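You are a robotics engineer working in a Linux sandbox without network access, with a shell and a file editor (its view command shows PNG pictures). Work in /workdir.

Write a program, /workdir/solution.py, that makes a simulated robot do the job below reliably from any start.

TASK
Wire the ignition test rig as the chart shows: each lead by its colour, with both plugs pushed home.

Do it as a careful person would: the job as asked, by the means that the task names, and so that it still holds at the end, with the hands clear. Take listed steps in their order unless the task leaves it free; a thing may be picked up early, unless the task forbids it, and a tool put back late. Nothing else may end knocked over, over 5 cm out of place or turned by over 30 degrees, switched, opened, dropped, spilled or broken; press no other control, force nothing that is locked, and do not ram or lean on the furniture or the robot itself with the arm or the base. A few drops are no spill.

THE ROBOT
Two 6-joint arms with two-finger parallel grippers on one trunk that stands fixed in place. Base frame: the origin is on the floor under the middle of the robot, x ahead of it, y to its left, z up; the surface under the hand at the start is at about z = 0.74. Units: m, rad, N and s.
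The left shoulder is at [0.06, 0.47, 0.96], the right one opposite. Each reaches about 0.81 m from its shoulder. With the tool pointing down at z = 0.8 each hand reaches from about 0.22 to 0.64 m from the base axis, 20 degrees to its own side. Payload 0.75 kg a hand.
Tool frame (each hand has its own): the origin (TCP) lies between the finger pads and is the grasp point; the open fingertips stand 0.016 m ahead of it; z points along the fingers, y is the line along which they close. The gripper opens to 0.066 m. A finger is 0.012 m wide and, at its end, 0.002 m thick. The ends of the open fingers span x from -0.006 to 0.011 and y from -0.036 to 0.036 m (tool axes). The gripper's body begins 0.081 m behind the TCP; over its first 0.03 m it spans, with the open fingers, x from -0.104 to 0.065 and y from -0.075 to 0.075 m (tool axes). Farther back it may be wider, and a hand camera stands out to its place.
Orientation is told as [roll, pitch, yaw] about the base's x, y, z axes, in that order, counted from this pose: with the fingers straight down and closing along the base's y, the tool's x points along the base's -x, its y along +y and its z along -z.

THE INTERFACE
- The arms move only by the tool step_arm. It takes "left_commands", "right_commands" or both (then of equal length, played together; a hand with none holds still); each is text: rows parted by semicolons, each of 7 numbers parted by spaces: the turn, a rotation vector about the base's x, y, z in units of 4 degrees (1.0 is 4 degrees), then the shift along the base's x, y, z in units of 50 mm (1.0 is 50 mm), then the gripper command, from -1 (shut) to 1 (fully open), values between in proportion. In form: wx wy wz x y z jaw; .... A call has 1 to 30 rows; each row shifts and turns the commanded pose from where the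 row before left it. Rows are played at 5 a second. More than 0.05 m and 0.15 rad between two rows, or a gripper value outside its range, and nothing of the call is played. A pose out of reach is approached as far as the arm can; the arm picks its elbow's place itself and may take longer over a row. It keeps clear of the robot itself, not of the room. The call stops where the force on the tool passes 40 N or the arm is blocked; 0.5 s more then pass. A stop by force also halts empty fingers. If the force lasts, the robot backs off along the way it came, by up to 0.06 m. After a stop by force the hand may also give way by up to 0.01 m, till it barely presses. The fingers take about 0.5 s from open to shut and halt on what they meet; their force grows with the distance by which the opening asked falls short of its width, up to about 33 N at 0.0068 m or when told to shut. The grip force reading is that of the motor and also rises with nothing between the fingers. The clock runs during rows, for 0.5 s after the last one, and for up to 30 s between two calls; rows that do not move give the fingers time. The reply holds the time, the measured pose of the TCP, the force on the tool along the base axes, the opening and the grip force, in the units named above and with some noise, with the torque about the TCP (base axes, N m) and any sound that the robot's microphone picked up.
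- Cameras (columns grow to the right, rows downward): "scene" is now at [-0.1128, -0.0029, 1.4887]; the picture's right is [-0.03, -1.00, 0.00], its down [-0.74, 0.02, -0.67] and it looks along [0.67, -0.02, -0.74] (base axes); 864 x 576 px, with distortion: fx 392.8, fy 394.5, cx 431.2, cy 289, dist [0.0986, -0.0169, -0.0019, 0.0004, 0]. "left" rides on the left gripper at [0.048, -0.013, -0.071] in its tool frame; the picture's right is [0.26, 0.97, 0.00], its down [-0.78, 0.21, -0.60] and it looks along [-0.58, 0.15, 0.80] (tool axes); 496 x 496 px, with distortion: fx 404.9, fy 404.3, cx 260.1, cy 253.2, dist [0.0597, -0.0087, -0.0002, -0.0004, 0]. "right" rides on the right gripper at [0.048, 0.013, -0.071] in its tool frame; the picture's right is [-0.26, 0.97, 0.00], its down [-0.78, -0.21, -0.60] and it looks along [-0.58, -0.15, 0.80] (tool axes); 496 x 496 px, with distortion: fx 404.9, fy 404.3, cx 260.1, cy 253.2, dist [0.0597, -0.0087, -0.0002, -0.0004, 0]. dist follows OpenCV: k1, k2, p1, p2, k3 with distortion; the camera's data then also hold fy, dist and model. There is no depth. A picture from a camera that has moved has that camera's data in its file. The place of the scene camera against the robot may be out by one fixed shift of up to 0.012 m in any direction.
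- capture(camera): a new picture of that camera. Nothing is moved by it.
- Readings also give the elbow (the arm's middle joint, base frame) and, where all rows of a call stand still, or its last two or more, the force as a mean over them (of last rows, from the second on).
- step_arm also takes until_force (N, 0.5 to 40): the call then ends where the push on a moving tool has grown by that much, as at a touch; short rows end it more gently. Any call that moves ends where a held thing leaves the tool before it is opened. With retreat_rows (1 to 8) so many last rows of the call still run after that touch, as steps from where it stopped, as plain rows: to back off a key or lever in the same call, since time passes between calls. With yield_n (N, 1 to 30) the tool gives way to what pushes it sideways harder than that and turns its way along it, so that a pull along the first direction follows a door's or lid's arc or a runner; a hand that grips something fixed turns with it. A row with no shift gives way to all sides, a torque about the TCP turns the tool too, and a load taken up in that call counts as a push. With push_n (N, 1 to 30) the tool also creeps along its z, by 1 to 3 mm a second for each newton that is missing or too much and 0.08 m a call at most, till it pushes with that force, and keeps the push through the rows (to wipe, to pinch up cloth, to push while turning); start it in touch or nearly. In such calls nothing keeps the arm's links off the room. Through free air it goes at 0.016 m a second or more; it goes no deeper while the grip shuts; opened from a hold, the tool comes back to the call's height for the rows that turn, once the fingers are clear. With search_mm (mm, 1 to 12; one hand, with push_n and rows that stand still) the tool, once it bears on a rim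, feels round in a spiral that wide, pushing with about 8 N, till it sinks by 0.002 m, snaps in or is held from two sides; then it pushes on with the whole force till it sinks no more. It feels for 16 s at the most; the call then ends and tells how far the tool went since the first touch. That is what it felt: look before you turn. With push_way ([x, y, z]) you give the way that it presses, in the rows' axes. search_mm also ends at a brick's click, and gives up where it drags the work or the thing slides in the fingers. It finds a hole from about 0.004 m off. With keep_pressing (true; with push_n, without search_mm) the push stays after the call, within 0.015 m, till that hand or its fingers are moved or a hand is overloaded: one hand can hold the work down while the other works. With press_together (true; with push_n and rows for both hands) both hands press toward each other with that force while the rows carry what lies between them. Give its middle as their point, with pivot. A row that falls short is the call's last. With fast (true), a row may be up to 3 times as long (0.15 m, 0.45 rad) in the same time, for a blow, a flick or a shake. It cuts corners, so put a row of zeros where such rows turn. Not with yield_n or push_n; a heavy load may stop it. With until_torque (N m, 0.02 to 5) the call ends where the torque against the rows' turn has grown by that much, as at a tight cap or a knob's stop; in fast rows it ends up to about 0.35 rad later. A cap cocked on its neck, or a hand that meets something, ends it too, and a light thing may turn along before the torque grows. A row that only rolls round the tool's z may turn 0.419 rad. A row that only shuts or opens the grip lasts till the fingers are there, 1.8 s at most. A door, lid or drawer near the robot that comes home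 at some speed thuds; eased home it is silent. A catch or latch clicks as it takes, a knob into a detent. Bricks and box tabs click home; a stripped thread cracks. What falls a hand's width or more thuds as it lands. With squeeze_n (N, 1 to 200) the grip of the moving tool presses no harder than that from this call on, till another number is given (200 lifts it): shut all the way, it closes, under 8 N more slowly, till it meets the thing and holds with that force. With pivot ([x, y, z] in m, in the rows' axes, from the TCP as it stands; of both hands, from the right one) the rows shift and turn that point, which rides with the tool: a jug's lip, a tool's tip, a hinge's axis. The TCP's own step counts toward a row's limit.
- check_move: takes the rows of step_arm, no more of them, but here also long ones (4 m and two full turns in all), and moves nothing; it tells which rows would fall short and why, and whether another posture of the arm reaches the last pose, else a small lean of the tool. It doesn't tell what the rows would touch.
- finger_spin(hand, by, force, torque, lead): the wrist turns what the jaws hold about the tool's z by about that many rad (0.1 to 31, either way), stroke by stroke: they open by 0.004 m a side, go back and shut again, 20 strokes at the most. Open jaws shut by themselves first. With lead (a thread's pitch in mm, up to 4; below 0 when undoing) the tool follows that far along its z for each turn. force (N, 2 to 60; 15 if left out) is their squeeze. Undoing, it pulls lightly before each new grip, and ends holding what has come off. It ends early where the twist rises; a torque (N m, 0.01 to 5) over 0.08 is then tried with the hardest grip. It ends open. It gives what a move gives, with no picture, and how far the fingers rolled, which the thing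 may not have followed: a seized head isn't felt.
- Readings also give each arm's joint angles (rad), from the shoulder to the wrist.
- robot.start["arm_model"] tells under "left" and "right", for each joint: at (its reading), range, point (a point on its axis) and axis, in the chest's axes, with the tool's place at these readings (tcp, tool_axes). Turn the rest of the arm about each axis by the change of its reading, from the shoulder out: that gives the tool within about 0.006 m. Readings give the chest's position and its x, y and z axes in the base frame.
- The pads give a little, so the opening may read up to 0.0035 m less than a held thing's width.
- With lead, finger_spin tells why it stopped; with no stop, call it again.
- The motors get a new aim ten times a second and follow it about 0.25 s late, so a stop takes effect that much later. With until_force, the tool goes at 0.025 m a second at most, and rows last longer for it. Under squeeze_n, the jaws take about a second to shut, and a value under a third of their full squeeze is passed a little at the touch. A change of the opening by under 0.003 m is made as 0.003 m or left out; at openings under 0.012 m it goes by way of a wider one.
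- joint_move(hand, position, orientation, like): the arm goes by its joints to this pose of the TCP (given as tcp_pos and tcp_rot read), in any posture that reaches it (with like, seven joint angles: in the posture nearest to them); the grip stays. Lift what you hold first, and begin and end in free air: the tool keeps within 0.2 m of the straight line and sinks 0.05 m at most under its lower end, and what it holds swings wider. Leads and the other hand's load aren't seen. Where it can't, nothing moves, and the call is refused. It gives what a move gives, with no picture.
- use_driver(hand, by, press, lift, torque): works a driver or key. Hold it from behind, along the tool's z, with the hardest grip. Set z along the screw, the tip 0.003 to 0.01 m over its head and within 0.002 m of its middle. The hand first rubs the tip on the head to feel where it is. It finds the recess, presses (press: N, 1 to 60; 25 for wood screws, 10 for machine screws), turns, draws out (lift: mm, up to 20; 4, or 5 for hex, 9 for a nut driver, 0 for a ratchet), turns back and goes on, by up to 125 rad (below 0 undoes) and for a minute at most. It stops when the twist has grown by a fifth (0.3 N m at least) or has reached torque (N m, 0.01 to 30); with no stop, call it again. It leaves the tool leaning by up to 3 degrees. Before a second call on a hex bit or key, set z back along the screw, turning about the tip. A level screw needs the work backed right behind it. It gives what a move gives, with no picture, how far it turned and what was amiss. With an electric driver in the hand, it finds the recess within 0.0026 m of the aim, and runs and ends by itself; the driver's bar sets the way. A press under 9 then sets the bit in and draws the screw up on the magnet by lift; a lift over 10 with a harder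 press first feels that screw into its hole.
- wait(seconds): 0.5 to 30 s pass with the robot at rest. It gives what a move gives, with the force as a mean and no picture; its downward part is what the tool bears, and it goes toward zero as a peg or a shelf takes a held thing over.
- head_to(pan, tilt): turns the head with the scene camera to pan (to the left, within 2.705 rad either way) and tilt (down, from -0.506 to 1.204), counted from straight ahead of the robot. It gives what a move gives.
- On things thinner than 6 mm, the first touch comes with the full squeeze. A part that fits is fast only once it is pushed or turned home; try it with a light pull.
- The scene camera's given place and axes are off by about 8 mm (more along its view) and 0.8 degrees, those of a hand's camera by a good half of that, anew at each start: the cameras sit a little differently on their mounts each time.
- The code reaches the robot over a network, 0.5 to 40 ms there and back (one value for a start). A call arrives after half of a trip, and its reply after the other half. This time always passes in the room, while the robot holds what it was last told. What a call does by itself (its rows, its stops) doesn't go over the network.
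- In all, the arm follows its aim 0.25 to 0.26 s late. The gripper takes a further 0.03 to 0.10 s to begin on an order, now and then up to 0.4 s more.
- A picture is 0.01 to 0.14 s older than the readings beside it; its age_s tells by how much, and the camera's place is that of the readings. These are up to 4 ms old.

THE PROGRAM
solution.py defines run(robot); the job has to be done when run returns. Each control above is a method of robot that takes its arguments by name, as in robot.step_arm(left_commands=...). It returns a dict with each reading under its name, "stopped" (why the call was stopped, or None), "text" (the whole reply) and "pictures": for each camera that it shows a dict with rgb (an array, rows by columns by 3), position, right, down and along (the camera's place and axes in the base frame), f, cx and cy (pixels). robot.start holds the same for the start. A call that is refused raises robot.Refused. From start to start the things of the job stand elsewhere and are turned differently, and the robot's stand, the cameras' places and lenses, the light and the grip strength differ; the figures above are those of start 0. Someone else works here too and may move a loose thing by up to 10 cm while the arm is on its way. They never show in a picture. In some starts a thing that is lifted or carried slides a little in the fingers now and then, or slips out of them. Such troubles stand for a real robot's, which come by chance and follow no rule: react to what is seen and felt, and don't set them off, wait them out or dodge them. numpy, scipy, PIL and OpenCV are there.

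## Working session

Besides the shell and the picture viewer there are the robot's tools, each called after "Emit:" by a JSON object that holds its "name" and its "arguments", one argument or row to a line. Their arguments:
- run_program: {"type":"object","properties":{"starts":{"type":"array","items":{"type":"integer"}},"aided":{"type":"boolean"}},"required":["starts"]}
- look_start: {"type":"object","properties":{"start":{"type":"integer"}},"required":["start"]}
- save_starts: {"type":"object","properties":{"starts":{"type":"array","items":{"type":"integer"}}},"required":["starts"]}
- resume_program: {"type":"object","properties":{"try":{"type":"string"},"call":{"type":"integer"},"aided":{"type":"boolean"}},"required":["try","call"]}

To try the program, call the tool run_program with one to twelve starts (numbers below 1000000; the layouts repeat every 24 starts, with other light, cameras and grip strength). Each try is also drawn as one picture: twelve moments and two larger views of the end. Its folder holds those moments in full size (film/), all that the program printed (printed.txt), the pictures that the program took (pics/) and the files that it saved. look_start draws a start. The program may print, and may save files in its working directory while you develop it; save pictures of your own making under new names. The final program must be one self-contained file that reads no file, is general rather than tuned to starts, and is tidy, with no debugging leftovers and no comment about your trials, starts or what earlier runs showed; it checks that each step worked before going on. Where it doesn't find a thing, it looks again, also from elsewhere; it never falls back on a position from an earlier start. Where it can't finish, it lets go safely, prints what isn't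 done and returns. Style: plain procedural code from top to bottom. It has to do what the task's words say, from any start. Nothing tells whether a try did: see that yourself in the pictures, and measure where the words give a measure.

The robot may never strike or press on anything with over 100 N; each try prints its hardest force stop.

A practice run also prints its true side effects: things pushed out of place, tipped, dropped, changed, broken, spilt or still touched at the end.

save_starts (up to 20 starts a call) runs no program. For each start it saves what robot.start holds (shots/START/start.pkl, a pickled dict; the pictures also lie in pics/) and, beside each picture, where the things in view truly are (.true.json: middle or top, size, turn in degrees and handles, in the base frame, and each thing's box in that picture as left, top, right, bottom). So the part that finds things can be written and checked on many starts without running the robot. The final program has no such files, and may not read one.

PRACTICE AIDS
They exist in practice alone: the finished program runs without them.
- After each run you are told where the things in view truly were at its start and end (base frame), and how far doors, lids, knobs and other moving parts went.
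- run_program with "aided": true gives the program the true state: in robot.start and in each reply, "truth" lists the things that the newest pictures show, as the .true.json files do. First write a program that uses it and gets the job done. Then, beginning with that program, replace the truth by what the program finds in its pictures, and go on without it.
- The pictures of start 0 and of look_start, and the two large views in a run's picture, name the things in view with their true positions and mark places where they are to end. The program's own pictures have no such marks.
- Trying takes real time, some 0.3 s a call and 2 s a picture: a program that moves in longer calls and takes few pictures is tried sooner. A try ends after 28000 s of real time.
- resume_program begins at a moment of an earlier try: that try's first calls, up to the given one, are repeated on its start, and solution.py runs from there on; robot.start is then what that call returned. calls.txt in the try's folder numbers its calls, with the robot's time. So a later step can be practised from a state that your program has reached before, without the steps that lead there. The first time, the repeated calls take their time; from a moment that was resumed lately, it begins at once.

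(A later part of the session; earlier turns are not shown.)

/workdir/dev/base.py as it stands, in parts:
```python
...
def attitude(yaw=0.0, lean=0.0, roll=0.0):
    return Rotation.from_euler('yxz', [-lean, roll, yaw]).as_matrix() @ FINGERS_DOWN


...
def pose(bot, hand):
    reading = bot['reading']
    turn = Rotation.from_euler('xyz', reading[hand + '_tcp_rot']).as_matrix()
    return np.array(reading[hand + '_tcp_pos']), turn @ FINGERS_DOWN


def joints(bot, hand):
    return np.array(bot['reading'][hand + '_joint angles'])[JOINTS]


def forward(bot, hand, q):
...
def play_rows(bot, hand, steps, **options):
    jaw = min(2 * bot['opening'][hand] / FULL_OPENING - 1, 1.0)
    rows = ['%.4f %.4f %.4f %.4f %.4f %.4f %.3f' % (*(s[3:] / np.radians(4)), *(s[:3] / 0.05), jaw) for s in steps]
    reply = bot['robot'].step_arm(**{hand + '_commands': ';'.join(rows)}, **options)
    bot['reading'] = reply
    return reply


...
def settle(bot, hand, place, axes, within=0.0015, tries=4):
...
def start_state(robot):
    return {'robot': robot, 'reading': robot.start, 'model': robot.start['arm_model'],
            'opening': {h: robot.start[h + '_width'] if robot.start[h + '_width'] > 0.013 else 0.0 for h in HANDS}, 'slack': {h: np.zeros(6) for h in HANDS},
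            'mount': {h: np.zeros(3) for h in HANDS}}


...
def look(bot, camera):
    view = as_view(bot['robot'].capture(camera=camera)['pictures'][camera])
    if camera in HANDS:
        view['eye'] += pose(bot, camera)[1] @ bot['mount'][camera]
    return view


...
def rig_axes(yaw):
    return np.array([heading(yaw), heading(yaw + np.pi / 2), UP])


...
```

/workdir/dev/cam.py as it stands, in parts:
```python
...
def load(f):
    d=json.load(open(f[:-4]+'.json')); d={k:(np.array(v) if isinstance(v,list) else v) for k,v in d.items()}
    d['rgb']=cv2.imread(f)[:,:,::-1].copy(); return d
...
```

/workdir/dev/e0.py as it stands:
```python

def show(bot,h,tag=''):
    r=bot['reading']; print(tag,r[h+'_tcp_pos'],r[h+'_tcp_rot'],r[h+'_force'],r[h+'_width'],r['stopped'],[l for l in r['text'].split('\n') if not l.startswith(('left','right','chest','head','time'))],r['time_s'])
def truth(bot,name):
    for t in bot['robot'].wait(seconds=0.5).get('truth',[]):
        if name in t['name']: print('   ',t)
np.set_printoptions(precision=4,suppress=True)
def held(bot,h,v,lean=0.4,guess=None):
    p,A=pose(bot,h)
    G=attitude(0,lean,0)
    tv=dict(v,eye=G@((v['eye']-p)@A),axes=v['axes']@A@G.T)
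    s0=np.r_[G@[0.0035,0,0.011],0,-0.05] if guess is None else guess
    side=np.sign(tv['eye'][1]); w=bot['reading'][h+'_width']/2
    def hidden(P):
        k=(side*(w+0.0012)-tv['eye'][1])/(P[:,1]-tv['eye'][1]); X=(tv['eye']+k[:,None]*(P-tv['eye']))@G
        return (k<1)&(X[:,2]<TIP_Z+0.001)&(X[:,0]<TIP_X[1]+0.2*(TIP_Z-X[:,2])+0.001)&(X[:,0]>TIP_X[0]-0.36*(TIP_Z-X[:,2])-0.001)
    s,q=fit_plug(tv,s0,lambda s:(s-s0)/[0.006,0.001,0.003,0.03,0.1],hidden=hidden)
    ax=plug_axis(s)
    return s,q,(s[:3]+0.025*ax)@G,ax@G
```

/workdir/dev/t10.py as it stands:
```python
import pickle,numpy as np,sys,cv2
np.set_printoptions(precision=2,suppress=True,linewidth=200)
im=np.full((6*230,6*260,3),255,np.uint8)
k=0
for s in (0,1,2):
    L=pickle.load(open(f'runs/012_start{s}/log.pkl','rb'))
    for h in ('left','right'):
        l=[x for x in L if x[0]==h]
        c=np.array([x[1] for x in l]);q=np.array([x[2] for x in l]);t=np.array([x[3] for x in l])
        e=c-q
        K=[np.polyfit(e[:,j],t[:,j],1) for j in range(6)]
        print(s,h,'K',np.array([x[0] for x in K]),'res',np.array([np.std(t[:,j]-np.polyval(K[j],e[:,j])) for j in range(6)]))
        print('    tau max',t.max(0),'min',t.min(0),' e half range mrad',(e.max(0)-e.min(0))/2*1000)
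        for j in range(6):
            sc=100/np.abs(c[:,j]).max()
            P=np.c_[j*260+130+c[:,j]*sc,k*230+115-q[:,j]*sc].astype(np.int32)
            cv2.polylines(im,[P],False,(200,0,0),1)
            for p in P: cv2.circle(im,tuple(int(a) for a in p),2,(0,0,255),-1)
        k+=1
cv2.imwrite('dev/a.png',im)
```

View /workdir/dev/a.png

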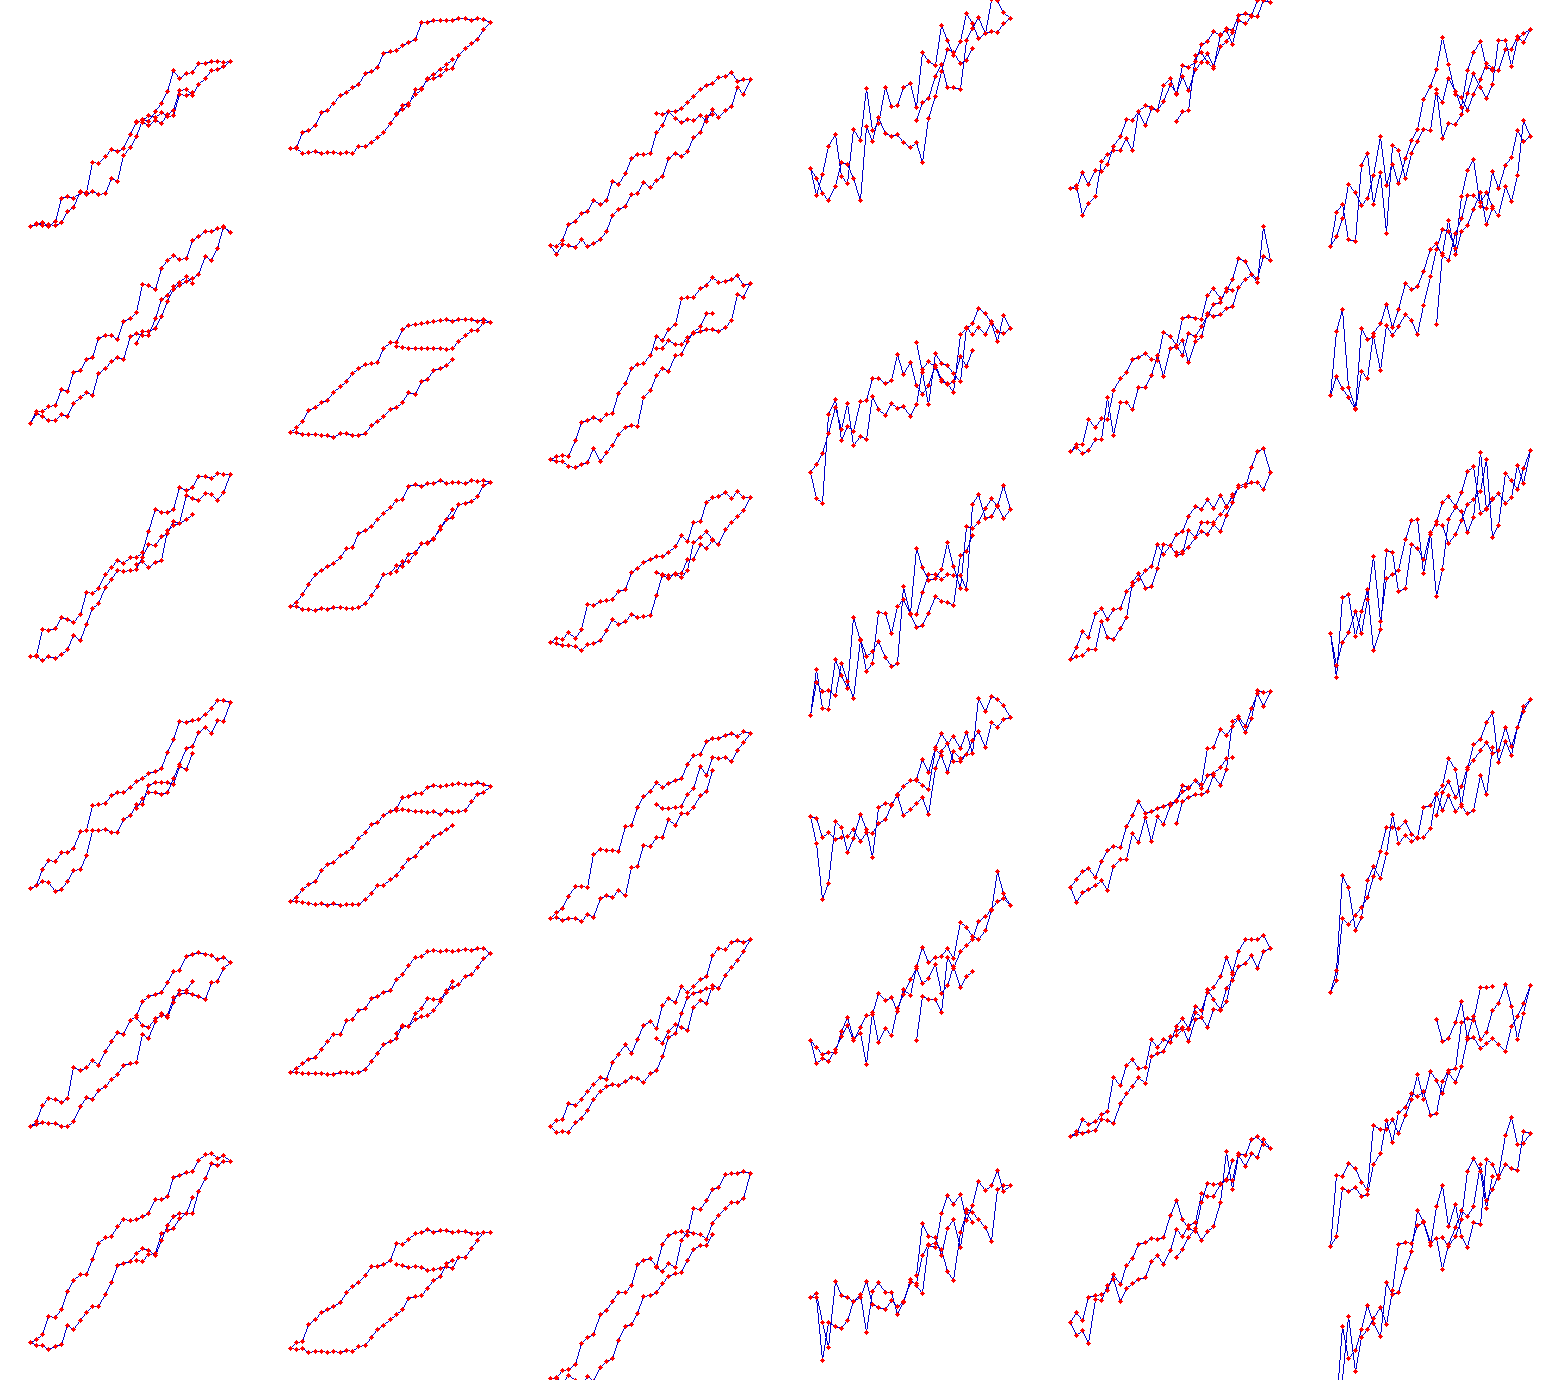

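```bash
cd /workdir && sed -i 's/q=np.array(\[x\[2\] for x in l\])/q=np.array([x[4] for x in l])/' dev/t10.py && python3 dev/t10.py && python3 - <<'EOF'
import pickle,numpy as np
np.set_printoptions(precision=2,suppress=True,linewidth=200)
L=pickle.load(open('/workdir/runs/012_start0/log.pkl','rb'))
for x in L[:74]: print(x[1]*1000,(x[4]-L[0][4])*1000,x[3])
EOF
```

```text
0 left K [ -40.03 -133.5  -195.1   -10.13  -60.47   -2.66] res [0.26 0.6  0.93 0.1  0.42 0.05]
    tau max [0.65 3.53 2.7  0.21 1.24 0.09] min [-0.52 -1.99 -2.28 -0.31 -1.25 -0.1 ]  e half range mrad [ 3.5  17.25  9.   14.75  6.5  15.75]
0 right K [   1.61 -125.7  -163.32   -8.13  -90.15   -0.13] res [0.29 0.57 0.92 0.13 0.27 0.07]
    tau max [0.76 3.31 2.08 0.32 0.67 0.11] min [-0.66 -2.29 -2.54 -0.27 -1.32 -0.11]  e half range mrad [ 4.5  18.5   9.75 12.25  6.25 15.5 ]
1 left K [ -22.62 -137.65 -201.26   -6.76  -74.74   -4.55] res [0.28 0.49 0.93 0.13 0.34 0.06]
    tau max [0.67 3.41 2.63 0.29 1.09 0.12] min [-0.49 -2.41 -2.17 -0.21 -0.8  -0.1 ]  e half range mrad [ 4.5  16.75  8.5  11.75  6.75 12.  ]
1 right K [ -11.9  -136.42 -216.89  -12.81 -125.02   -0.86] res [0.31 0.57 1.02 0.13 0.28 0.06]
    tau max [0.65 3.26 2.93 0.29 0.94 0.14] min [-0.73 -2.21 -2.28 -0.29 -1.21 -0.1 ]  e half range mrad [ 5.5  17.25  8.5  12.75  6.25 14.25]
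2 left K [ -33.11 -122.12 -158.26   -9.57  -56.37   -1.35] res [0.29 0.51 0.85 0.11 0.34 0.05]
    tau max [0.67 3.01 2.41 0.28 0.94 0.1 ] min [-0.63 -1.92 -1.98 -0.25 -0.86 -0.08]  e half range mrad [ 5.5  17.5   7.   12.25  5.75 13.75]
2 right K [ -19.47 -126.87 -149.84   -8.98  -73.57   -0.28] res [0.27 0.52 0.94 0.12 0.32 0.06]
    tau max [0.62 3.32 2.18 0.31 0.93 0.11] min [-0.74 -1.92 -1.84 -0.23 -0.85 -0.13]  e half range mrad [ 5.5  17.5   9.   15.75  7.75 14.25]
[1.  2.5 1.5 1.5 1.5 1.5] [0. 0. 0. 0. 0. 0.] [-0.04 -0.31  1.76  0.08  1.05 -0.02]
[2. 5. 3. 3. 3. 3.] [ 0.  2.  0.  4.  2. -3.] [-0.06 -0.88  0.94  0.06  0.65  0.  ]
[3.  7.5 4.5 4.5 4.5 4.5] [0. 4. 0. 6. 3. 4.] [-0.03 -1.1   0.63  0.11  0.42  0.04]
[ 4. 10.  6.  6.  6.  6.] [ 0.  9. -2. 13. 16. -1.] [-0.02  0.4   2.7   0.15  1.24 -0.05]
[ 5.  12.5  7.5  7.5  7.5  7.5] [ 0.  9. -3. 13. 17. -1.] [-0.42 -1.04  0.38 -0.    0.62  0.05]
[ 6. 15.  9.  9.  9.  9.] [ 1. 14. -3. 11. 14.  4.] [-0.51 -1.12  0.61 -0.04  0.59  0.03]
[ 7.  17.5 10.5 10.5 10.5 10.5] [ 3. 14. -2.  7. 12. 11.] [-0.13 -1.76 -1.72 -0.07 -0.39  0.09]
[ 8. 20. 12. 12. 12. 12.] [ 5. 14. -2. 11. 21. 11.] [-0.14 -0.17  1.4   0.03  0.67 -0.05]
[ 9.  22.5 13.5 13.5 13.5 13.5] [ 5. 16. -2. 21. 21.  6.] [-0.   -1.35 -1.02 -0.21 -0.27 -0.09]
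[10. 25. 15. 15. 15. 15.] [ 5. 18.  0. 21. 19.  9.] [-0.5  -1.88 -1.81 -0.17 -0.37  0.09]
[11.  27.5 16.5 16.5 16.5 16.5] [ 7. 23.  0. 23. 23.  7.] [-0.09 -1.18 -0.17 -0.11  0.08 -0.06]
[12. 30. 18. 18. 18. 18.] [ 7. 25.  0. 23. 24.  9.] [ 0.03 -1.06 -0.86 -0.14 -0.32 -0.05]
[13.  32.5 19.5 19.5 19.5 19.5] [ 8. 28.  0. 23. 26.  9.] [-0.   -1.44 -1.06 -0.16 -0.39 -0.05]
[14. 35. 21. 21. 21. 21.] [ 8. 30.  5. 23. 24. 13.] [ 0.21 -1.09 -0.45 -0.04 -0.16 -0.02]
[15.  37.5 22.5 22.5 22.5 22.5] [ 8. 32.  5. 23. 26. 13.] [-0.33 -1.85 -1.17 -0.23 -0.29 -0.03]
[16. 40. 24. 24. 24. 24.] [10. 35.  9. 23. 28. 18.] [-0.34 -0.59  0.19 -0.09  0.14 -0.02]
[15.  37.5 22.5 22.5 22.5 22.5] [10. 37.  9. 25. 30. 16.] [-0.02 -0.45  0.36 -0.05  0.24 -0.06]
[14. 35. 21. 21. 21. 21.] [10. 37.  9. 28. 28. 14.] [ 0.07 -0.46 -1.03 -0.01 -0.33  0.05]
[13.  32.5 19.5 19.5 19.5 19.5] [10. 37.  9. 30. 26.  6.] [-0.    0.28  0.9   0.05  0.3  -0.02]
[12. 30. 18. 18. 18. 18.] [10. 37.  9. 21. 26. 14.] [-0.23  0.45 -0.08  0.    0.06  0.04]
[11.  27.5 16.5 16.5 16.5 16.5] [10. 37.  9. 20. 26. 14.] [ 0.23  1.53  2.07  0.19  0.63 -0.03]
[10. 25. 15. 15. 15. 15.] [ 8. 37.  7. 23. 21.  2.] [-0.32  1.25  0.13 -0.14 -0.01 -0.07]
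[ 9.  22.5 13.5 13.5 13.5 13.5] [ 8. 37.  7. 28. 21. -3.] [ 0.11  1.86  1.94  0.15  0.49 -0.04]
[ 8. 20. 12. 12. 12. 12.] [ 7. 37.  5. 18. 19.  4.] [-0.    1.28 -0.2   0.07 -0.29  0.06]
[ 7.  17.5 10.5 10.5 10.5 10.5] [ 7. 37.  4. 20. 21.  2.] [-0.16  2.58  1.88  0.08  0.35 -0.07]
[ 6. 15.  9.  9.  9.  9.] [ 5. 35.  4. 20. 17.  0.] [-0.01  3.01  1.46  0.1   0.17 -0.02]
[ 5.  12.5  7.5  7.5  7.5  7.5] [ 3. 35.  2. 23. 17. -5.] [ 0.12  2.9   1.62  0.11  0.09 -0.07]
[ 4. 10.  6.  6.  6.  6.] [ 3. 30.  0. 11. 14. -5.] [ 0.31  2.73  0.51  0.01 -0.24 -0.07]
[3.  7.5 4.5 4.5 4.5 4.5] [ 0. 28.  0. 14. 12. -8.] [-0.07  2.99  1.33  0.12  0.21 -0.  ]
[2. 5. 3. 3. 3. 3.] [  0.  27.  -3.  18.  14. -14.] [ 0.16  3.13  1.82  0.14  0.15 -0.05]
[1.  2.5 1.5 1.5 1.5 1.5] [ 0. 25. -5.  6.  5. -1.] [ 0.02  1.7  -0.06  0.07 -0.37  0.04]
[ 0. -0.  0.  0.  0.  0.] [-2. 23. -9.  7.  9. -7.] [ 0.06  3.    1.94  0.13  0.24 -0.06]
[-1.  -2.5 -1.5 -1.5 -1.5 -1.5] [ -4.  23. -10.   9.   7. -10.] [ 0.18  2.48  0.75  0.07 -0.01 -0.03]
[-2. -5. -3. -3. -3. -3.] [ -6.  18. -10.   4.   2. -12.] [ 0.14  2.05 -0.03  0.13 -0.35  0.07]
[-3.  -7.5 -4.5 -4.5 -4.5 -4.5] [ -6.  16. -10.   6.   3. -17.] [ 0.12  3.53  1.95  0.17  0.14 -0.02]
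[ -4. -10.  -6.  -6.  -6.  -6.] [ -6.  16. -14.   7.   3. -21.] [-0.08  2.83  1.66  0.11  0.32 -0.02]
[ -5.  -12.5  -7.5  -7.5  -7.5  -7.5] [ -7.  11. -16.  -1.   0. -12.] [ 0.31  1.76 -0.3   0.12 -0.44  0.07]
[ -6. -15.  -9.  -9.  -9.  -9.] [ -7.  11. -17.  -1.   0. -14.] [ 0.47  2.62  1.45  0.12  0.07 -0.09]
[ -7.  -17.5 -10.5 -10.5 -10.5 -10.5] [-11.   7. -21.   9.   0. -34.] [ 0.26  2.68  1.17  0.08  0.18 -0.07]
[ -8. -20. -12. -12. -12. -12.] [-11.   6. -21.  -3.  -5. -21.] [0.02 2.56 1.11 0.21 0.15 0.06]
[ -9.  -22.5 -13.5 -13.5 -13.5 -13.5] [-11.   4. -23.  -1.  -5. -26.] [ 0.2   2.6   1.85  0.12  0.35 -0.07]
[-10. -25. -15. -15. -15. -15.] [-13.   0. -24. -15. -11. -14.] [ 0.13  2.3   0.26  0.17 -0.23  0.08]
[-11.  -27.5 -16.5 -16.5 -16.5 -16.5] [-13.   0. -24. -14. -11. -15.] [-0.38  3.01  1.9   0.07  0.33 -0.03]
[-12. -30. -18. -18. -18. -18.] [-16.  -5. -26.  -3. -14. -36.] [-0.27  2.68  1.43  0.17  0.18  0.06]
[-13.  -32.5 -19.5 -19.5 -19.5 -19.5] [-16.  -7. -28.  -7. -14. -33.] [ 0.19  2.47  0.45  0.01 -0.14 -0.05]
[-14. -35. -21. -21. -21. -21.] [-16.  -8. -31. -10. -12. -29.] [-0.32  2.62  0.96  0.12 -0.01  0.05]
[-15.  -37.5 -22.5 -22.5 -22.5 -22.5] [-16. -14. -31. -21. -18. -27.] [ 0.54  2.06 -0.45  0.02 -0.58 -0.04]
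[-16. -40. -24. -24. -24. -24.] [-16. -14. -33. -14. -16. -34.] [-0.14  3.05  1.68  0.05  0.15 -0.07]
[-15.  -37.5 -22.5 -22.5 -22.5 -22.5] [-16. -15. -33. -15. -18. -33.] [ 0.65  1.65 -0.98  0.1  -0.78  0.05]
[-14. -35. -21. -21. -21. -21.] [-16. -15. -33. -17. -23. -29.] [ 0.59  0.49 -2.28 -0.03 -1.25  0.05]
[-13.  -32.5 -19.5 -19.5 -19.5 -19.5] [-16. -15. -33. -19. -19. -22.] [ 0.3   0.83 -0.69  0.01 -0.69  0.  ]
[-12. -30. -18. -18. -18. -18.] [-16. -15. -31. -15. -19. -22.] [-0.1   0.06 -2.16 -0.13 -1.08  0.05]
[-11.  -27.5 -16.5 -16.5 -16.5 -16.5] [-16. -15. -31. -10.  -7. -26.] [ 0.38  1.27  0.9   0.13  0.03 -0.02]
[-10. -25. -15. -15. -15. -15.] [-14. -17. -31. -12.  -9. -22.] [ 0.19 -0.38 -1.55 -0.03 -0.64  0.04]
[ -9.  -22.5 -13.5 -13.5 -13.5 -13.5] [-14. -17. -31. -14.  -9. -19.] [ 0.64 -0.55 -1.4  -0.07 -0.83 -0.06]
[ -8. -20. -12. -12. -12. -12.] [-11. -17. -30. -15.  -9. -14.] [ 0.16 -1.66 -2.08 -0.06 -0.68  0.08]
[ -7.  -17.5 -10.5 -10.5 -10.5 -10.5] [-11. -15. -28.  -1.  -5. -22.] [-0.14 -0.57 -0.61 -0.12 -0.29 -0.04]
[ -6. -15.  -9.  -9.  -9.  -9.] [-11. -15. -24.  -5.  -9. -17.] [ 0.19 -1.72 -2.04 -0.08 -0.67  0.04]
[ -5.  -12.5  -7.5  -7.5  -7.5  -7.5] [-11. -14. -23.   2.   2. -22.] [-0.29 -0.71  0.71 -0.01  0.58  0.01]
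[ -4. -10.  -6.  -6.  -6.  -6.] [-11. -14. -23.  -1.  -2. -17.] [-0.5  -1.72 -1.52 -0.19 -0.25  0.03]
[-3.  -7.5 -4.5 -4.5 -4.5 -4.5] [ -9. -12. -21.  -1.   3. -14.] [-0.2  -1.05 -0.13 -0.14  0.11 -0.06]
[-2. -5. -3. -3. -3. -3.] [ -9. -10. -19.  -3.   2.  -7.] [ 0.43 -1.54 -1.5   0.04 -0.42  0.08]
[-1.  -2.5 -1.5 -1.5 -1.5 -1.5] [ -6.  -8. -17.  -5.   5.  -1.] [ 0.04 -1.07 -0.54 -0.01 -0.17  0.02]
[ 0.  0. -0. -0. -0. -0.] [ -4.  -5. -17.  -5.   7.   0.] [-0.25 -1.79 -1.63 -0.31 -0.6  -0.1 ]
[1.  2.5 1.5 1.5 1.5 1.5] [ -2.  -1. -16.  -7.   7.   9.] [-0.05 -1.83 -1.59 -0.08 -0.37  0.05]
[2. 5. 3. 3. 3. 3.] [  0.   2. -16.  -7.  10.  11.] [ 0.06 -1.54 -1.59 -0.14 -0.53 -0.  ]
[3.  7.5 4.5 4.5 4.5 4.5] [  1.   4. -10.   2.   7.   7.] [ 0.41 -1.98 -1.5  -0.11 -0.41 -0.03]
[ 4. 10.  6.  6.  6.  6.] [  1.   7. -10.   7.  14.  -1.] [-0.52 -0.93 -0.05 -0.18  0.13 -0.04]
[ 5.  12.5  7.5  7.5  7.5  7.5] [  1.   9. -10.  14.  14.  -3.] [ 0.27 -1.6  -0.91 -0.08 -0.06 -0.03]
[ 6. 15.  9.  9.  9.  9.] [ 1. 14. -9. 16. 16. -3.] [ 0.22 -0.95  0.02 -0.01  0.02 -0.05]
[ 7.  17.5 10.5 10.5 10.5 10.5] [ 1. 14. -5. 16. 14.  0.] [-0.23 -1.99 -1.82 -0.15 -0.4   0.05]
[ 8. 20. 12. 12. 12. 12.] [ 5. 16. -5. 16. 17.  2.] [-0.13 -0.72  0.11 -0.09  0.13 -0.05]
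[ 9.  22.5 13.5 13.5 13.5 13.5] [ 5. 18. -2. 16. 19.  7.] [-0.09 -0.7   0.36 -0.03  0.26 -0.02]
[10. 25. 15. 15. 15. 15.] [ 5. 21. -2. 16. 23.  7.] [ 0.05 -1.59 -0.94 -0.04 -0.03  0.04]
```

View /workdir/dev/a.png

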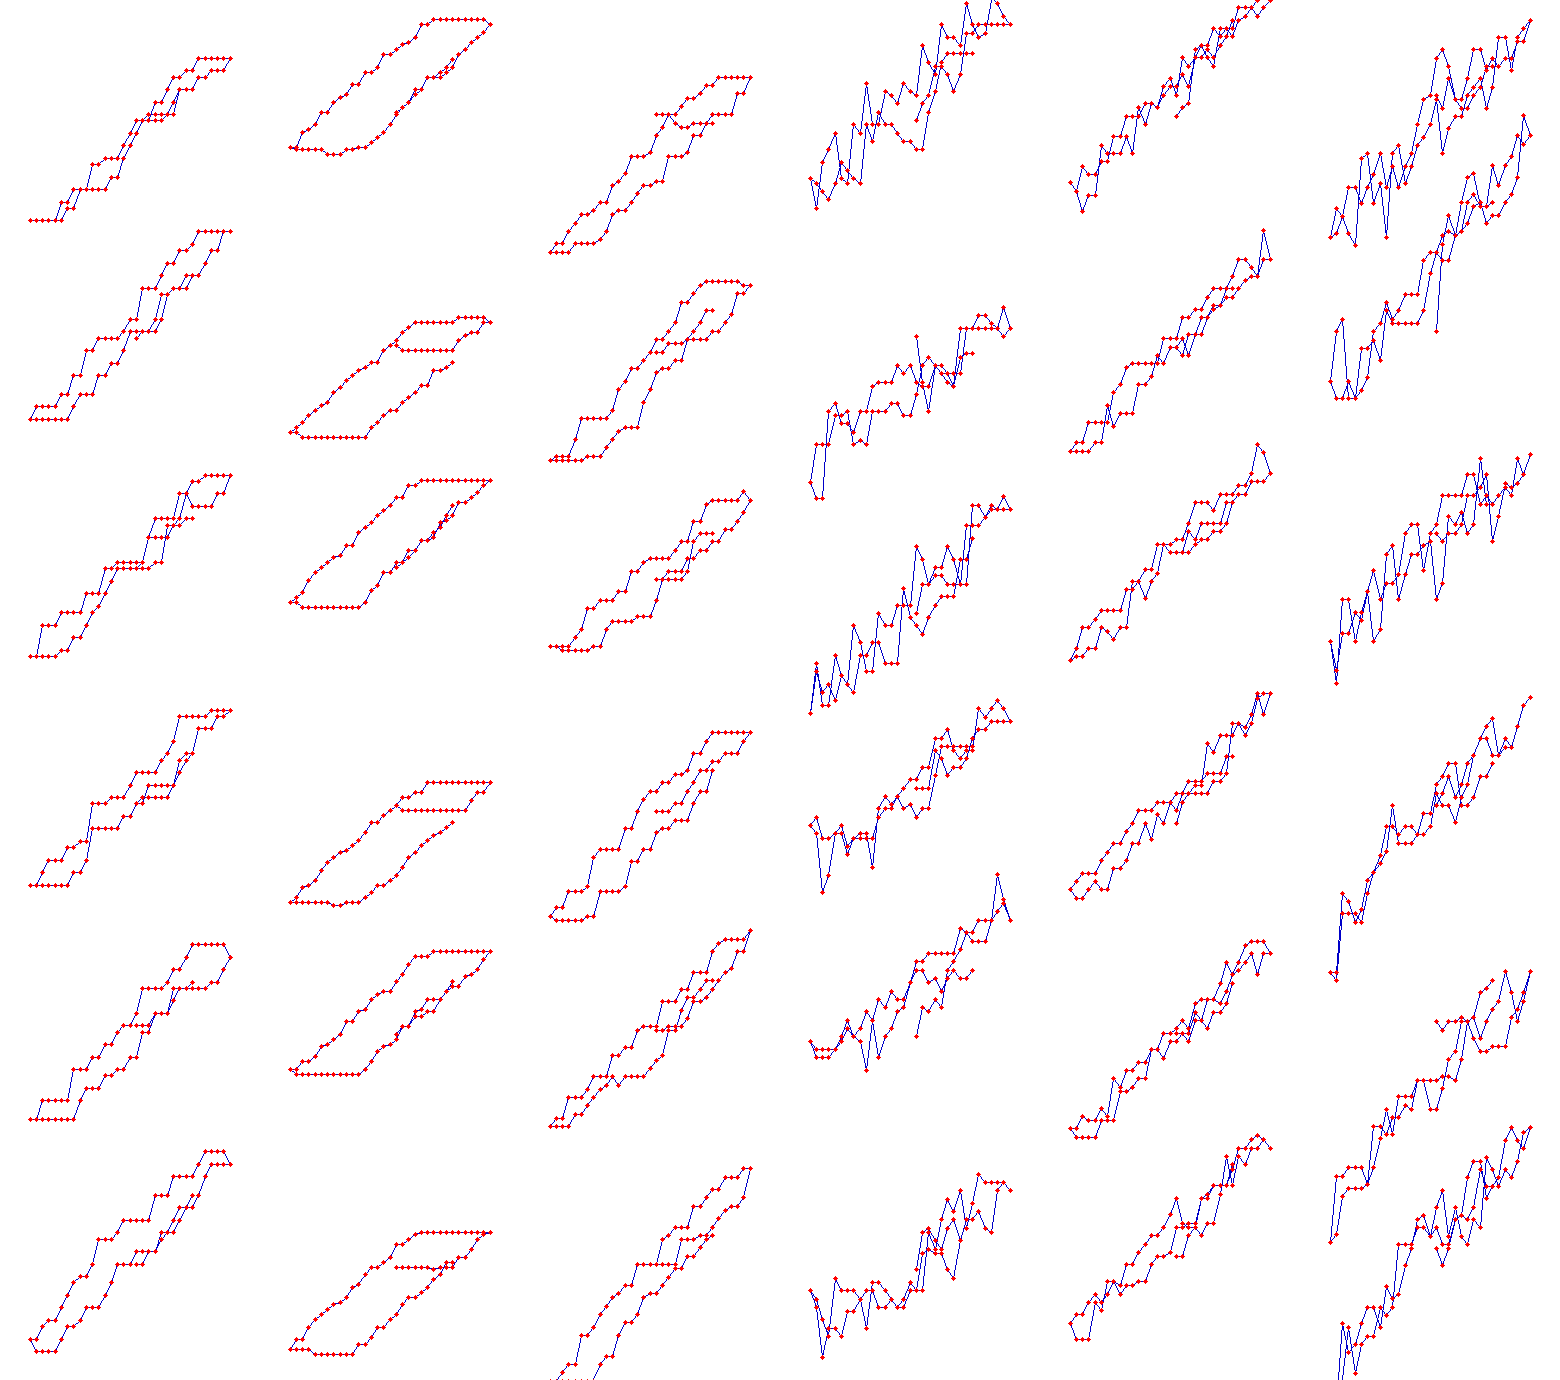

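```bash
cd /workdir && cat > dev/e7.py <<'EOF'
def run(robot):
    bot=start_state(robot); h='left'
    r=robot.wait(seconds=0.5); bot['reading']=r
    def sh(t):
        r=bot['reading']; print(t,r['left_tcp_pos'],r['left_tcp_rot'],r['left_joint angles'],r['left_force'],r.get('left_mean force'),r['left_torque'])
    for i in range(6):
        bot['reading']=robot.wait(seconds=0.5); sh('wait')
    for i in range(8):
        play_rows(bot,h,[np.zeros(6)]); sh('zero')
    for i in range(8):
        play_rows(bot,h,[np.r_[0,0,0.00005,0,0,0]]); sh('tiny')
    for i in range(8):
        play_rows(bot,h,[np.r_[0,0,0.0005,0,0,0]]); sh('0.5')
    for i in range(8):
        play_rows(bot,h,[np.r_[0,0,0.0005,0,0,0],np.zeros(6),np.zeros(6)]); sh('0.5+still')
EOF
cat dev/base.py dev/e0.py dev/e7.py > solution.py
```

```text
(no output)
```

Emit:
{"name": "resume_program", "arguments": {
  "try": "runs/009_start0",
  "call": 65
}}

```text
start 0: the program ran to its end; ended at 83 s after 39 calls; force stops 0; side effects: rig blue lead a is still touched; picture: runs/013_start0/film.png
truly, at the start (base frame, m): green test lead middle [0.317, 0.142, 0.743]; green bullet plug middle [0.39, 0.201, 0.746], turned -74.0 degrees; green bullet plug middle [0.409, 0.133, 0.746], turned -74.0 degrees; yellow test lead middle [0.284, 0.265, 0.743]; yellow bullet plug middle [0.36, 0.32, 0.746], turned -76.0 degrees; yellow bullet plug middle [0.376, 0.252, 0.746], turned -76.0 degrees; red test lead middle [0.319, -0.268, 0.743]; red bullet plug middle [0.4, -0.205, 0.746], turned -72.0 degrees; red bullet plug middle [0.422, -0.272, 0.746], turned -72.0 degrees; blue test lead middle [0.35, 0.032, 0.743]; blue bullet plug middle [0.424, 0.089, 0.746], turned -74.0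 degrees; blue bullet plug middle [0.443, 0.021, 0.746], turned -74.0 degrees; black test lead middle [0.299, -0.087, 0.743]; black bullet plug middle [0.382, -0.046, 0.746], turned -86.0 degrees; black bullet plug middle [0.387, -0.116, 0.746], turned -86.0 degrees
truly, at the end (base frame, m): green test lead middle [0.317, 0.142, 0.743]; green bullet plug middle [0.39, 0.201, 0.746], turned -74.0 degrees; green bullet plug middle [0.409, 0.133, 0.746], turned -74.0 degrees; yellow test lead middle [0.284, 0.265, 0.743]; yellow bullet plug middle [0.36, 0.32, 0.746], turned -76.0 degrees; yellow bullet plug middle [0.376, 0.252, 0.746], turned -76.0 degrees; red test lead middle [0.319, -0.268, 0.743]; red bullet plug middle [0.4, -0.205, 0.746], turned -72.0 degrees; red bullet plug middle [0.422, -0.272, 0.746], turned -72.0 degrees; blue test lead middle [0.364, 0.049, 0.748]; blue bullet plug middle [0.454, 0.083, 0.76], turned -91.0 degrees; blue bullet plug middle [0.445, 0.02, 0.746], turned -81.0 degrees; black test lead middle [0.299, -0.087, 0.743]; black bullet plug middle [0.382, -0.046, 0.746], turned -86.0 degrees; black bullet plug middle [0.387, -0.116, 0.746], turned -86.0 degrees; wiring chart middle [0.776, 0.085, 0.873], turned -88.0 degrees
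0.4561, 0.097, 0.7705] [-0.096, -0.391, 0.157] [0.855, 0.75, 0.0, 1.482, -0.456, 0.663, 1.319] [0.9, -0.8, -1.3] None [-0.12, -0.06, -0.08]
0.5 [0.4559, 0.0974, 0.7705] [-0.096, -0.391, 0.157] [0.855, 0.75, 0.0, 1.482, -0.456, 0.663, 1.319] [1.2, -1.7, -1.6] None [-0.16, -0.11, -0.06]
0.5 [0.4555, 0.0978, 0.7704] [-0.093, -0.389, 0.155] [0.855, 0.75, 0.0, 1.482, -0.454, 0.665, 1.316] [1.1, -0.4, -1.5] None [-0.11, -0.09, -0.13]
0.5 [0.4555, 0.0978, 0.7704] [-0.093, -0.389, 0.155] [0.855, 0.75, 0.0, 1.482, -0.454, 0.665, 1.316] [4.8, -5.5, -2.1] None [0.03, -0.01, 0.01]
0.5 [0.4555, 0.0979, 0.7704] [-0.093, -0.389, 0.155] [0.855, 0.75, 0.0, 1.484, -0.454, 0.665, 1.316] [5.3, -6.9, -2.9] None [-0.04, -0.02, -0.05]
0.5 [0.4554, 0.098, 0.7706] [-0.093, -0.389, 0.155] [0.855, 0.75, 0.0, 1.484, -0.454, 0.665, 1.316] [4.7, -5.1, -3.3] None [-0.03, -0.04, -0.04]
0.5 [0.4552, 0.0983, 0.7706] [-0.091, -0.389, 0.155] [0.855, 0.75, 0.0, 1.484, -0.452, 0.667, 1.314] [3.1, -3.9, -2.9] None [-0.12, -0.13, -0.11]
0.5 [0.455, 0.0985, 0.7706] [-0.089, -0.387, 0.155] [0.855, 0.749, 0.0, 1.484, -0.452, 0.668, 1.314] [1.9, -0.7, -3.4] None [-0.14, -0.13, -0.1]
0.5+still [0.4548, 0.0988, 0.7704] [-0.087, -0.385, 0.155] [0.855, 0.749, 0.0, 1.484, -0.45, 0.672, 1.314] [0.9, -0.7, -3.8] [0.8, -0.64, -2.91] [-0.13, -0.12, -0.08]
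0.5+still [0.4548, 0.0987, 0.7705] [-0.087, -0.385, 0.155] [0.855, 0.749, 0.0, 1.484, -0.45, 0.672, 1.314] [1.6, -0.2, -3.3] [0.76, -0.09, -2.93] [-0.17, -0.13, -0.14]
0.5+still [0.4548, 0.0986, 0.7707] [-0.087, -0.385, 0.155] [0.855, 0.749, 0.0, 1.484, -0.45, 0.672, 1.314] [0.9, -0.3, -3.1] [0.5, -0.3, -2.79] [-0.11, -0.15, -0.08]
0.5+still [0.4548, 0.0986, 0.7709] [-0.087, -0.387, 0.155] [0.855, 0.749, 0.0, 1.484, -0.45, 0.672, 1.314] [2.5, -3.5, -2.8] [2.09, -2.07, -3.33] [-0.14, -0.04, -0.11]
0.5+still [0.4546, 0.0987, 0.7709] [-0.087, -0.385, 0.155] [0.855, 0.749, 0.0, 1.484, -0.449, 0.674, 1.312] [2.4, -2.7, -4.1] [2.13, -2.46, -3.98] [-0.14, -0.13, -0.07]
0.5+still [0.4548, 0.0988, 0.7711] [-0.087, -0.385, 0.155] [0.855, 0.747, 0.0, 1.484, -0.449, 0.674, 1.312] [2.0, -3.2, -4.3] [2.18, -2.71, -4.09] [-0.11, -0.12, -0.1]
0.5+still [0.4547, 0.0988, 0.7712] [-0.086, -0.386, 0.154] [0.855, 0.747, 0.0, 1.484, -0.449, 0.675, 1.311] [1.4, -0.2, -3.6] [1.06, -1.0, -3.75] [-0.15, -0.11, -0.07]
0.5+still [0.4545, 0.099, 0.7714] [-0.086, -0.384, 0.154] [0.855, 0.747, 0.0, 1.484, -0.447, 0.677, 1.309] [2.2, -2.5, -4.3] [2.36, -1.98, -4.29] [-0.11, -0.13, -0.07]
```

```bash
cd /workdir && head -23 runs/013_start0/printed.txt
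```

```text
wait [0.4574, 0.0955, 0.7726] [-0.103, -0.395, 0.159] [0.853, 0.749, 0.0, 1.478, -0.454, 0.661, 1.318] [0.6, -0.1, 1.5] [0.87, -0.95, 1.16] [-0.16, 0.02, 0.02]
wait [0.4573, 0.0956, 0.7724] [-0.103, -0.392, 0.159] [0.853, 0.749, 0.0, 1.478, -0.454, 0.661, 1.318] [0.7, -1.3, 1.1] [0.92, -0.53, 1.14] [-0.14, 0.0, 0.01]
wait [0.4571, 0.0958, 0.7723] [-0.102, -0.393, 0.159] [0.853, 0.749, 0.0, 1.478, -0.454, 0.661, 1.318] [-0.4, 0.2, 0.9] [1.05, -1.0, 1.02] [-0.13, -0.04, 0.0]
wait [0.457, 0.0959, 0.7721] [-0.102, -0.393, 0.159] [0.853, 0.749, 0.0, 1.478, -0.454, 0.661, 1.318] [0.8, -0.7, 2.0] [0.68, -0.28, 1.0] [-0.11, -0.03, -0.01]
wait [0.4569, 0.096, 0.772] [-0.102, -0.393, 0.159] [0.853, 0.749, 0.0, 1.478, -0.454, 0.661, 1.318] [0.2, -0.6, 1.9] [0.44, -0.17, 0.76] [-0.12, -0.01, -0.01]
wait [0.4568, 0.0961, 0.7719] [-0.102, -0.393, 0.159] [0.853, 0.749, 0.0, 1.48, -0.454, 0.661, 1.318] [1.1, 0.9, 1.6] [0.39, -0.31, 0.85] [-0.13, -0.02, -0.01]
zero [0.4568, 0.0961, 0.7718] [-0.1, -0.393, 0.159] [0.855, 0.749, 0.0, 1.48, -0.454, 0.661, 1.318] [0.0, 0.0, 0.5] [0.66, -0.15, 1.0] [-0.13, -0.01, -0.02]
zero [0.4567, 0.0963, 0.7718] [-0.1, -0.393, 0.159] [0.855, 0.75, 0.0, 1.48, -0.454, 0.661, 1.318] [0.6, 0.2, 1.8] [0.05, -0.43, 1.03] [-0.11, 0.0, -0.02]
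zero [0.4567, 0.0963, 0.7717] [-0.1, -0.393, 0.157] [0.855, 0.75, 0.0, 1.48, -0.454, 0.661, 1.318] [-0.4, -0.3, 0.8] [0.14, 0.24, 1.12] [-0.12, 0.01, 0.02]
zero [0.4566, 0.0963, 0.7716] [-0.1, -0.393, 0.157] [0.855, 0.75, 0.0, 1.48, -0.454, 0.661, 1.318] [0.2, -0.1, 1.0] [-0.03, 0.29, 0.72] [-0.13, 0.0, -0.02]
zero [0.4566, 0.0964, 0.7716] [-0.1, -0.393, 0.157] [0.855, 0.75, 0.0, 1.48, -0.454, 0.661, 1.318] [1.1, 0.1, 0.5] [0.55, -0.01, 0.99] [-0.1, -0.01, -0.05]
zero [0.4565, 0.0964, 0.7715] [-0.1, -0.393, 0.157] [0.855, 0.75, 0.0, 1.48, -0.454, 0.661, 1.318] [0.8, 1.9, 1.5] [-0.01, -0.01, 0.75] [-0.08, 0.01, -0.01]
zero [0.4565, 0.0964, 0.7714] [-0.1, -0.393, 0.157] [0.855, 0.75, 0.0, 1.48, -0.454, 0.661, 1.318] [0.4, 1.1, 1.2] [-0.17, 0.13, 1.02] [-0.09, 0.01, 0.02]
zero [0.4564, 0.0965, 0.7714] [-0.098, -0.393, 0.157] [0.855, 0.75, 0.0, 1.48, -0.454, 0.661, 1.318] [0.2, 0.6, 0.2] [0.38, 0.23, 0.68] [-0.12, -0.01, 0.0]
tiny [0.4564, 0.0966, 0.771] [-0.098, -0.393, 0.159] [0.855, 0.75, 0.0, 1.48, -0.454, 0.661, 1.319] [3.1, -4.4, 0.7] None [0.04, 0.1, 0.07]
tiny [0.4564, 0.0967, 0.7708] [-0.098, -0.393, 0.159] [0.855, 0.75, 0.0, 1.482, -0.456, 0.661, 1.319] [2.5, -3.2, -0.1] None [0.09, 0.05, 0.09]
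tiny [0.4563, 0.0968, 0.7707] [-0.098, -0.391, 0.159] [0.855, 0.75, 0.0, 1.482, -0.456, 0.661, 1.319] [1.7, -3.1, 0.7] None [0.09, 0.1, 0.03]
tiny [0.4562, 0.0969, 0.7707] [-0.098, -0.391, 0.159] [0.855, 0.75, 0.0, 1.482, -0.456, 0.661, 1.319] [3.0, -2.4, -0.2] None [0.05, 0.06, 0.03]
tiny [0.4562, 0.0969, 0.7706] [-0.098, -0.391, 0.157] [0.855, 0.75, 0.0, 1.482, -0.456, 0.661, 1.319] [-0.5, 0.5, -0.1] None [-0.1, 0.01, -0.01]
tiny [0.4562, 0.0969, 0.7706] [-0.098, -0.391, 0.157] [0.855, 0.75, 0.0, 1.482, -0.456, 0.661, 1.319] [-0.4, 0.3, 0.4] None [-0.06, -0.07, -0.05]
tiny [0.4561, 0.097, 0.7705] [-0.098, -0.391, 0.157] [0.855, 0.75, 0.0, 1.482, -0.456, 0.661, 1.319] [0.5, -0.5, -0.3] None [-0.1, -0.02, 0.0]
tiny [0.4561, 0.097, 0.7705] [-0.096, -0.391, 0.157] [0.855, 0.75, 0.0, 1.482, -0.456, 0.661, 1.319] [1.5, -1.0, -0.9] None [-0.18, -0.09, -0.06]
0.5 [0.4561, 0.097, 0.7705] [-0.096, -0.391, 0.157] [0.855, 0.75, 0.0, 1.482, -0.456, 0.663, 1.319] [0.9, -0.8, -1.3] None [-0.12, -0.06, -0.08]
```

```bash
cd /workdir && cat > dev/e8.py <<'EOF'
import pickle
STIFF=np.array([70,140,300,15,100,5.])
def run(robot):
    bot=start_state(robot); h='left'
    r=robot.wait(seconds=0.5); bot['reading']=r
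    A=attitude(0.12,0.4,-0.1); ax=rig_axes(0.12)
    C=np.array([0.4845,0.0945,0.778])
    for back in (0.012,0.006,0.002):
        settle(bot,h,C-back*ax[0],A,0.0008,5); show(bot,h,'near %s'%(ax@(pose(bot,h)[0]-C)*1000))
    look(bot,h); truth(bot,'blue bullet')
    log=[]; c=np.zeros(6)
    for i in range(22):
        p,B=pose(bot,h); J=forward(bot,h,joints(bot,h))[2]
        off=ax@(p-C)
        comp=J@((J.T@np.r_[ax[0],0,0,0])/STIFF)
        step=comp*1.5+np.r_[0.0007*ax[0]-0.5*(off[1]*ax[1]+off[2]*ax[2]),0,0,0]
        play_rows(bot,h,[step/2]*2); c+=step
        r=bot['reading']; J=forward(bot,h,joints(bot,h))[2]
        log.append((c.copy(),pose(bot,h),joints(bot,h),np.r_[r[h+'_force'],r[h+'_torque']],J))
        show(bot,h,'push %d %s'%(i,ax@(pose(bot,h)[0]-C)*1000))
        if i%4==3: look(bot,h); truth(bot,'blue bullet')
    pickle.dump(log,open('log.pkl','wb'))
EOF
cat dev/base.py dev/e0.py dev/e8.py > solution.py
```

```text
(no output)
```

Emit:
{"name": "resume_program", "arguments": {
  "try": "runs/009_start0",
  "call": 65,
  "aided": true
}}

```text
start 0: the program ran to its end; ended at 88 s after 50 calls; force stops 0; side effects: rig blue lead a is still touched; picture: runs/014_start0/film.png
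truly, at the start (base frame, m): green test lead middle [0.317, 0.142, 0.743]; green bullet plug middle [0.39, 0.201, 0.746], turned -74.0 degrees; green bullet plug middle [0.409, 0.133, 0.746], turned -74.0 degrees; yellow test lead middle [0.284, 0.265, 0.743]; yellow bullet plug middle [0.36, 0.32, 0.746], turned -76.0 degrees; yellow bullet plug middle [0.376, 0.252, 0.746], turned -76.0 degrees; red test lead middle [0.319, -0.268, 0.743]; red bullet plug middle [0.4, -0.205, 0.746], turned -72.0 degrees; red bullet plug middle [0.422, -0.272, 0.746], turned -72.0 degrees; blue test lead middle [0.35, 0.032, 0.743]; blue bullet plug middle [0.424, 0.089, 0.746], turned -74.0 degrees; blue bullet plug middle [0.443, 0.021, 0.746], turned -74.0 degrees; black test lead middle [0.299, -0.087, 0.743]; black bullet plug middle [0.382, -0.046, 0.746], turned -86.0 degrees; black bullet plug middle [0.387, -0.116, 0.746], turned -86.0 degrees
truly, at the end (base frame, m): green test lead middle [0.317, 0.142, 0.743]; green bullet plug middle [0.39, 0.201, 0.746], turned -74.0 degrees; green bullet plug middle [0.409, 0.133, 0.746], turned -74.0 degrees; yellow test lead middle [0.284, 0.265, 0.743]; yellow bullet plug middle [0.36, 0.32, 0.746], turned -76.0 degrees; yellow bullet plug middle [0.376, 0.252, 0.746], turned -76.0 degrees; red test lead middle [0.319, -0.268, 0.743]; red bullet plug middle [0.4, -0.205, 0.746], turned -72.0 degrees; red bullet plug middle [0.422, -0.272, 0.746], turned -72.0 degrees; blue test lead middle [0.386, 0.061, 0.748]; blue bullet plug middle [0.485, 0.078, 0.767], turned -94.0 degrees; blue bullet plug middle [0.454, 0.013, 0.746], turned -93.0 degrees; black test lead middle [0.299, -0.087, 0.743]; black bullet plug middle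 [0.382, -0.046, 0.746], turned -86.0 degrees; black bullet plug middle [0.387, -0.116, 0.746], turned -86.0 degrees; wiring chart middle [0.776, 0.085, 0.873], turned -88.0 degrees
2 (left hand): the arm was blocked; the commanded pose is now the measured one ['stops so far: 1', 'stopped in row 2 (left hand): the arm was blocked; the commanded pose is now the measured one'] 75.8
    {'name': 'blue bullet plug', 'centre': [0.485, 0.076, 0.767], 'size': [0.012, 0.012, 0.05], 'yaw': -90.0, 'tilt': 98, 'foot_top_z': [0.755, 0.778]}
    {'name': 'blue bullet plug', 'centre': [0.454, 0.014, 0.746], 'size': [0.012, 0.012, 0.05], 'yaw': -93.0, 'tilt': 90, 'foot_top_z': [0.739, 0.753]}
push 12 [ 3.0488 -2.2814 -1.2   ] [0.4878, 0.0926, 0.7768] [-0.068, -0.452, 0.091] [-2.5, -0.8, 0.4] 0.0099 None ['stops so far: 1'] 77.8
push 13 [ 3.1481 -2.2934 -1.1   ] [0.4879, 0.0926, 0.7769] [-0.061, -0.456, 0.077] [-5.5, 1.7, -0.6] 0.0099 None ['stops so far: 1'] 78.7
push 14 [ 3.2593 -2.206  -1.2   ] [0.488, 0.0927, 0.7768] [-0.058, -0.458, 0.069] [-6.5, -1.5, -0.2] 0.0099 None ['stops so far: 1'] 79.6
push 15 [ 3.3586 -2.218  -1.3   ] [0.4881, 0.0927, 0.7767] [-0.054, -0.459, 0.065] [-5.1, -4.7, -0.4] 0.0099 None ['stops so far: 1'] 80.5
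    {'name': 'blue bullet plug', 'centre': [0.485, 0.076, 0.767], 'size': [0.012, 0.012, 0.05], 'yaw': -91.0, 'tilt': 98, 'foot_top_z': [0.755, 0.778]}
    {'name': 'blue bullet plug', 'centre': [0.454, 0.014, 0.746], 'size': [0.012, 0.012, 0.05], 'yaw': -93.0, 'tilt': 90, 'foot_top_z': [0.739, 0.753]}
push 16 [ 3.4819 -2.0314 -1.6   ] [0.4882, 0.0929, 0.7764] [-0.047, -0.466, 0.051] [-5.5, -7.0, -1.6] 0.0099 None ['stops so far: 1'] 82.5
push 17 [ 3.4938 -1.9321 -1.6   ] [0.4882, 0.093, 0.7764] [-0.043, -0.466, 0.042] [-9.3, -3.7, -1.8] 0.0099 None ['stops so far: 1'] 83.4
push 18 [ 3.6051 -1.8448 -1.7   ] [0.4883, 0.0931, 0.7763] [-0.037, -0.467, 0.03] [-13.3, -2.9, -3.6] 0.0099 None ['stops so far: 1'] 84.3
push 19 [ 3.7163 -1.7575 -1.8   ] [0.4884, 0.0932, 0.7762] [-0.031, -0.468, 0.019] [-15.2, -3.6, -3.8] 0.0099 None ['stops so far: 1'] 85.3
    {'name': 'blue bullet plug', 'centre': [0.485, 0.077, 0.767], 'size': [0.012, 0.012, 0.05], 'yaw': -93.0, 'tilt': 99, 'foot_top_z': [0.755, 0.778]}
    {'name': 'blue bullet plug', 'centre': [0.454, 0.013, 0.746], 'size': [0.012, 0.012, 0.05], 'yaw': -93.0, 'tilt': 90, 'foot_top_z': [0.739, 0.753]}
push 20 [ 3.9149 -1.7815 -2.    ] [0.4886, 0.0932, 0.776] [-0.03, -0.473, 0.016] [-15.0, -6.4, -3.5] 0.0099 None ['stops so far: 1'] 87.2
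push 21 [ 3.9269 -1.6822 -2.2   ] [0.4886, 0.0933, 0.7758] [-0.017, -0.473, -0.007] [-23.0, 1.9, -5.0] 0.0099 None ['stops so far: 1'] 88.2
```

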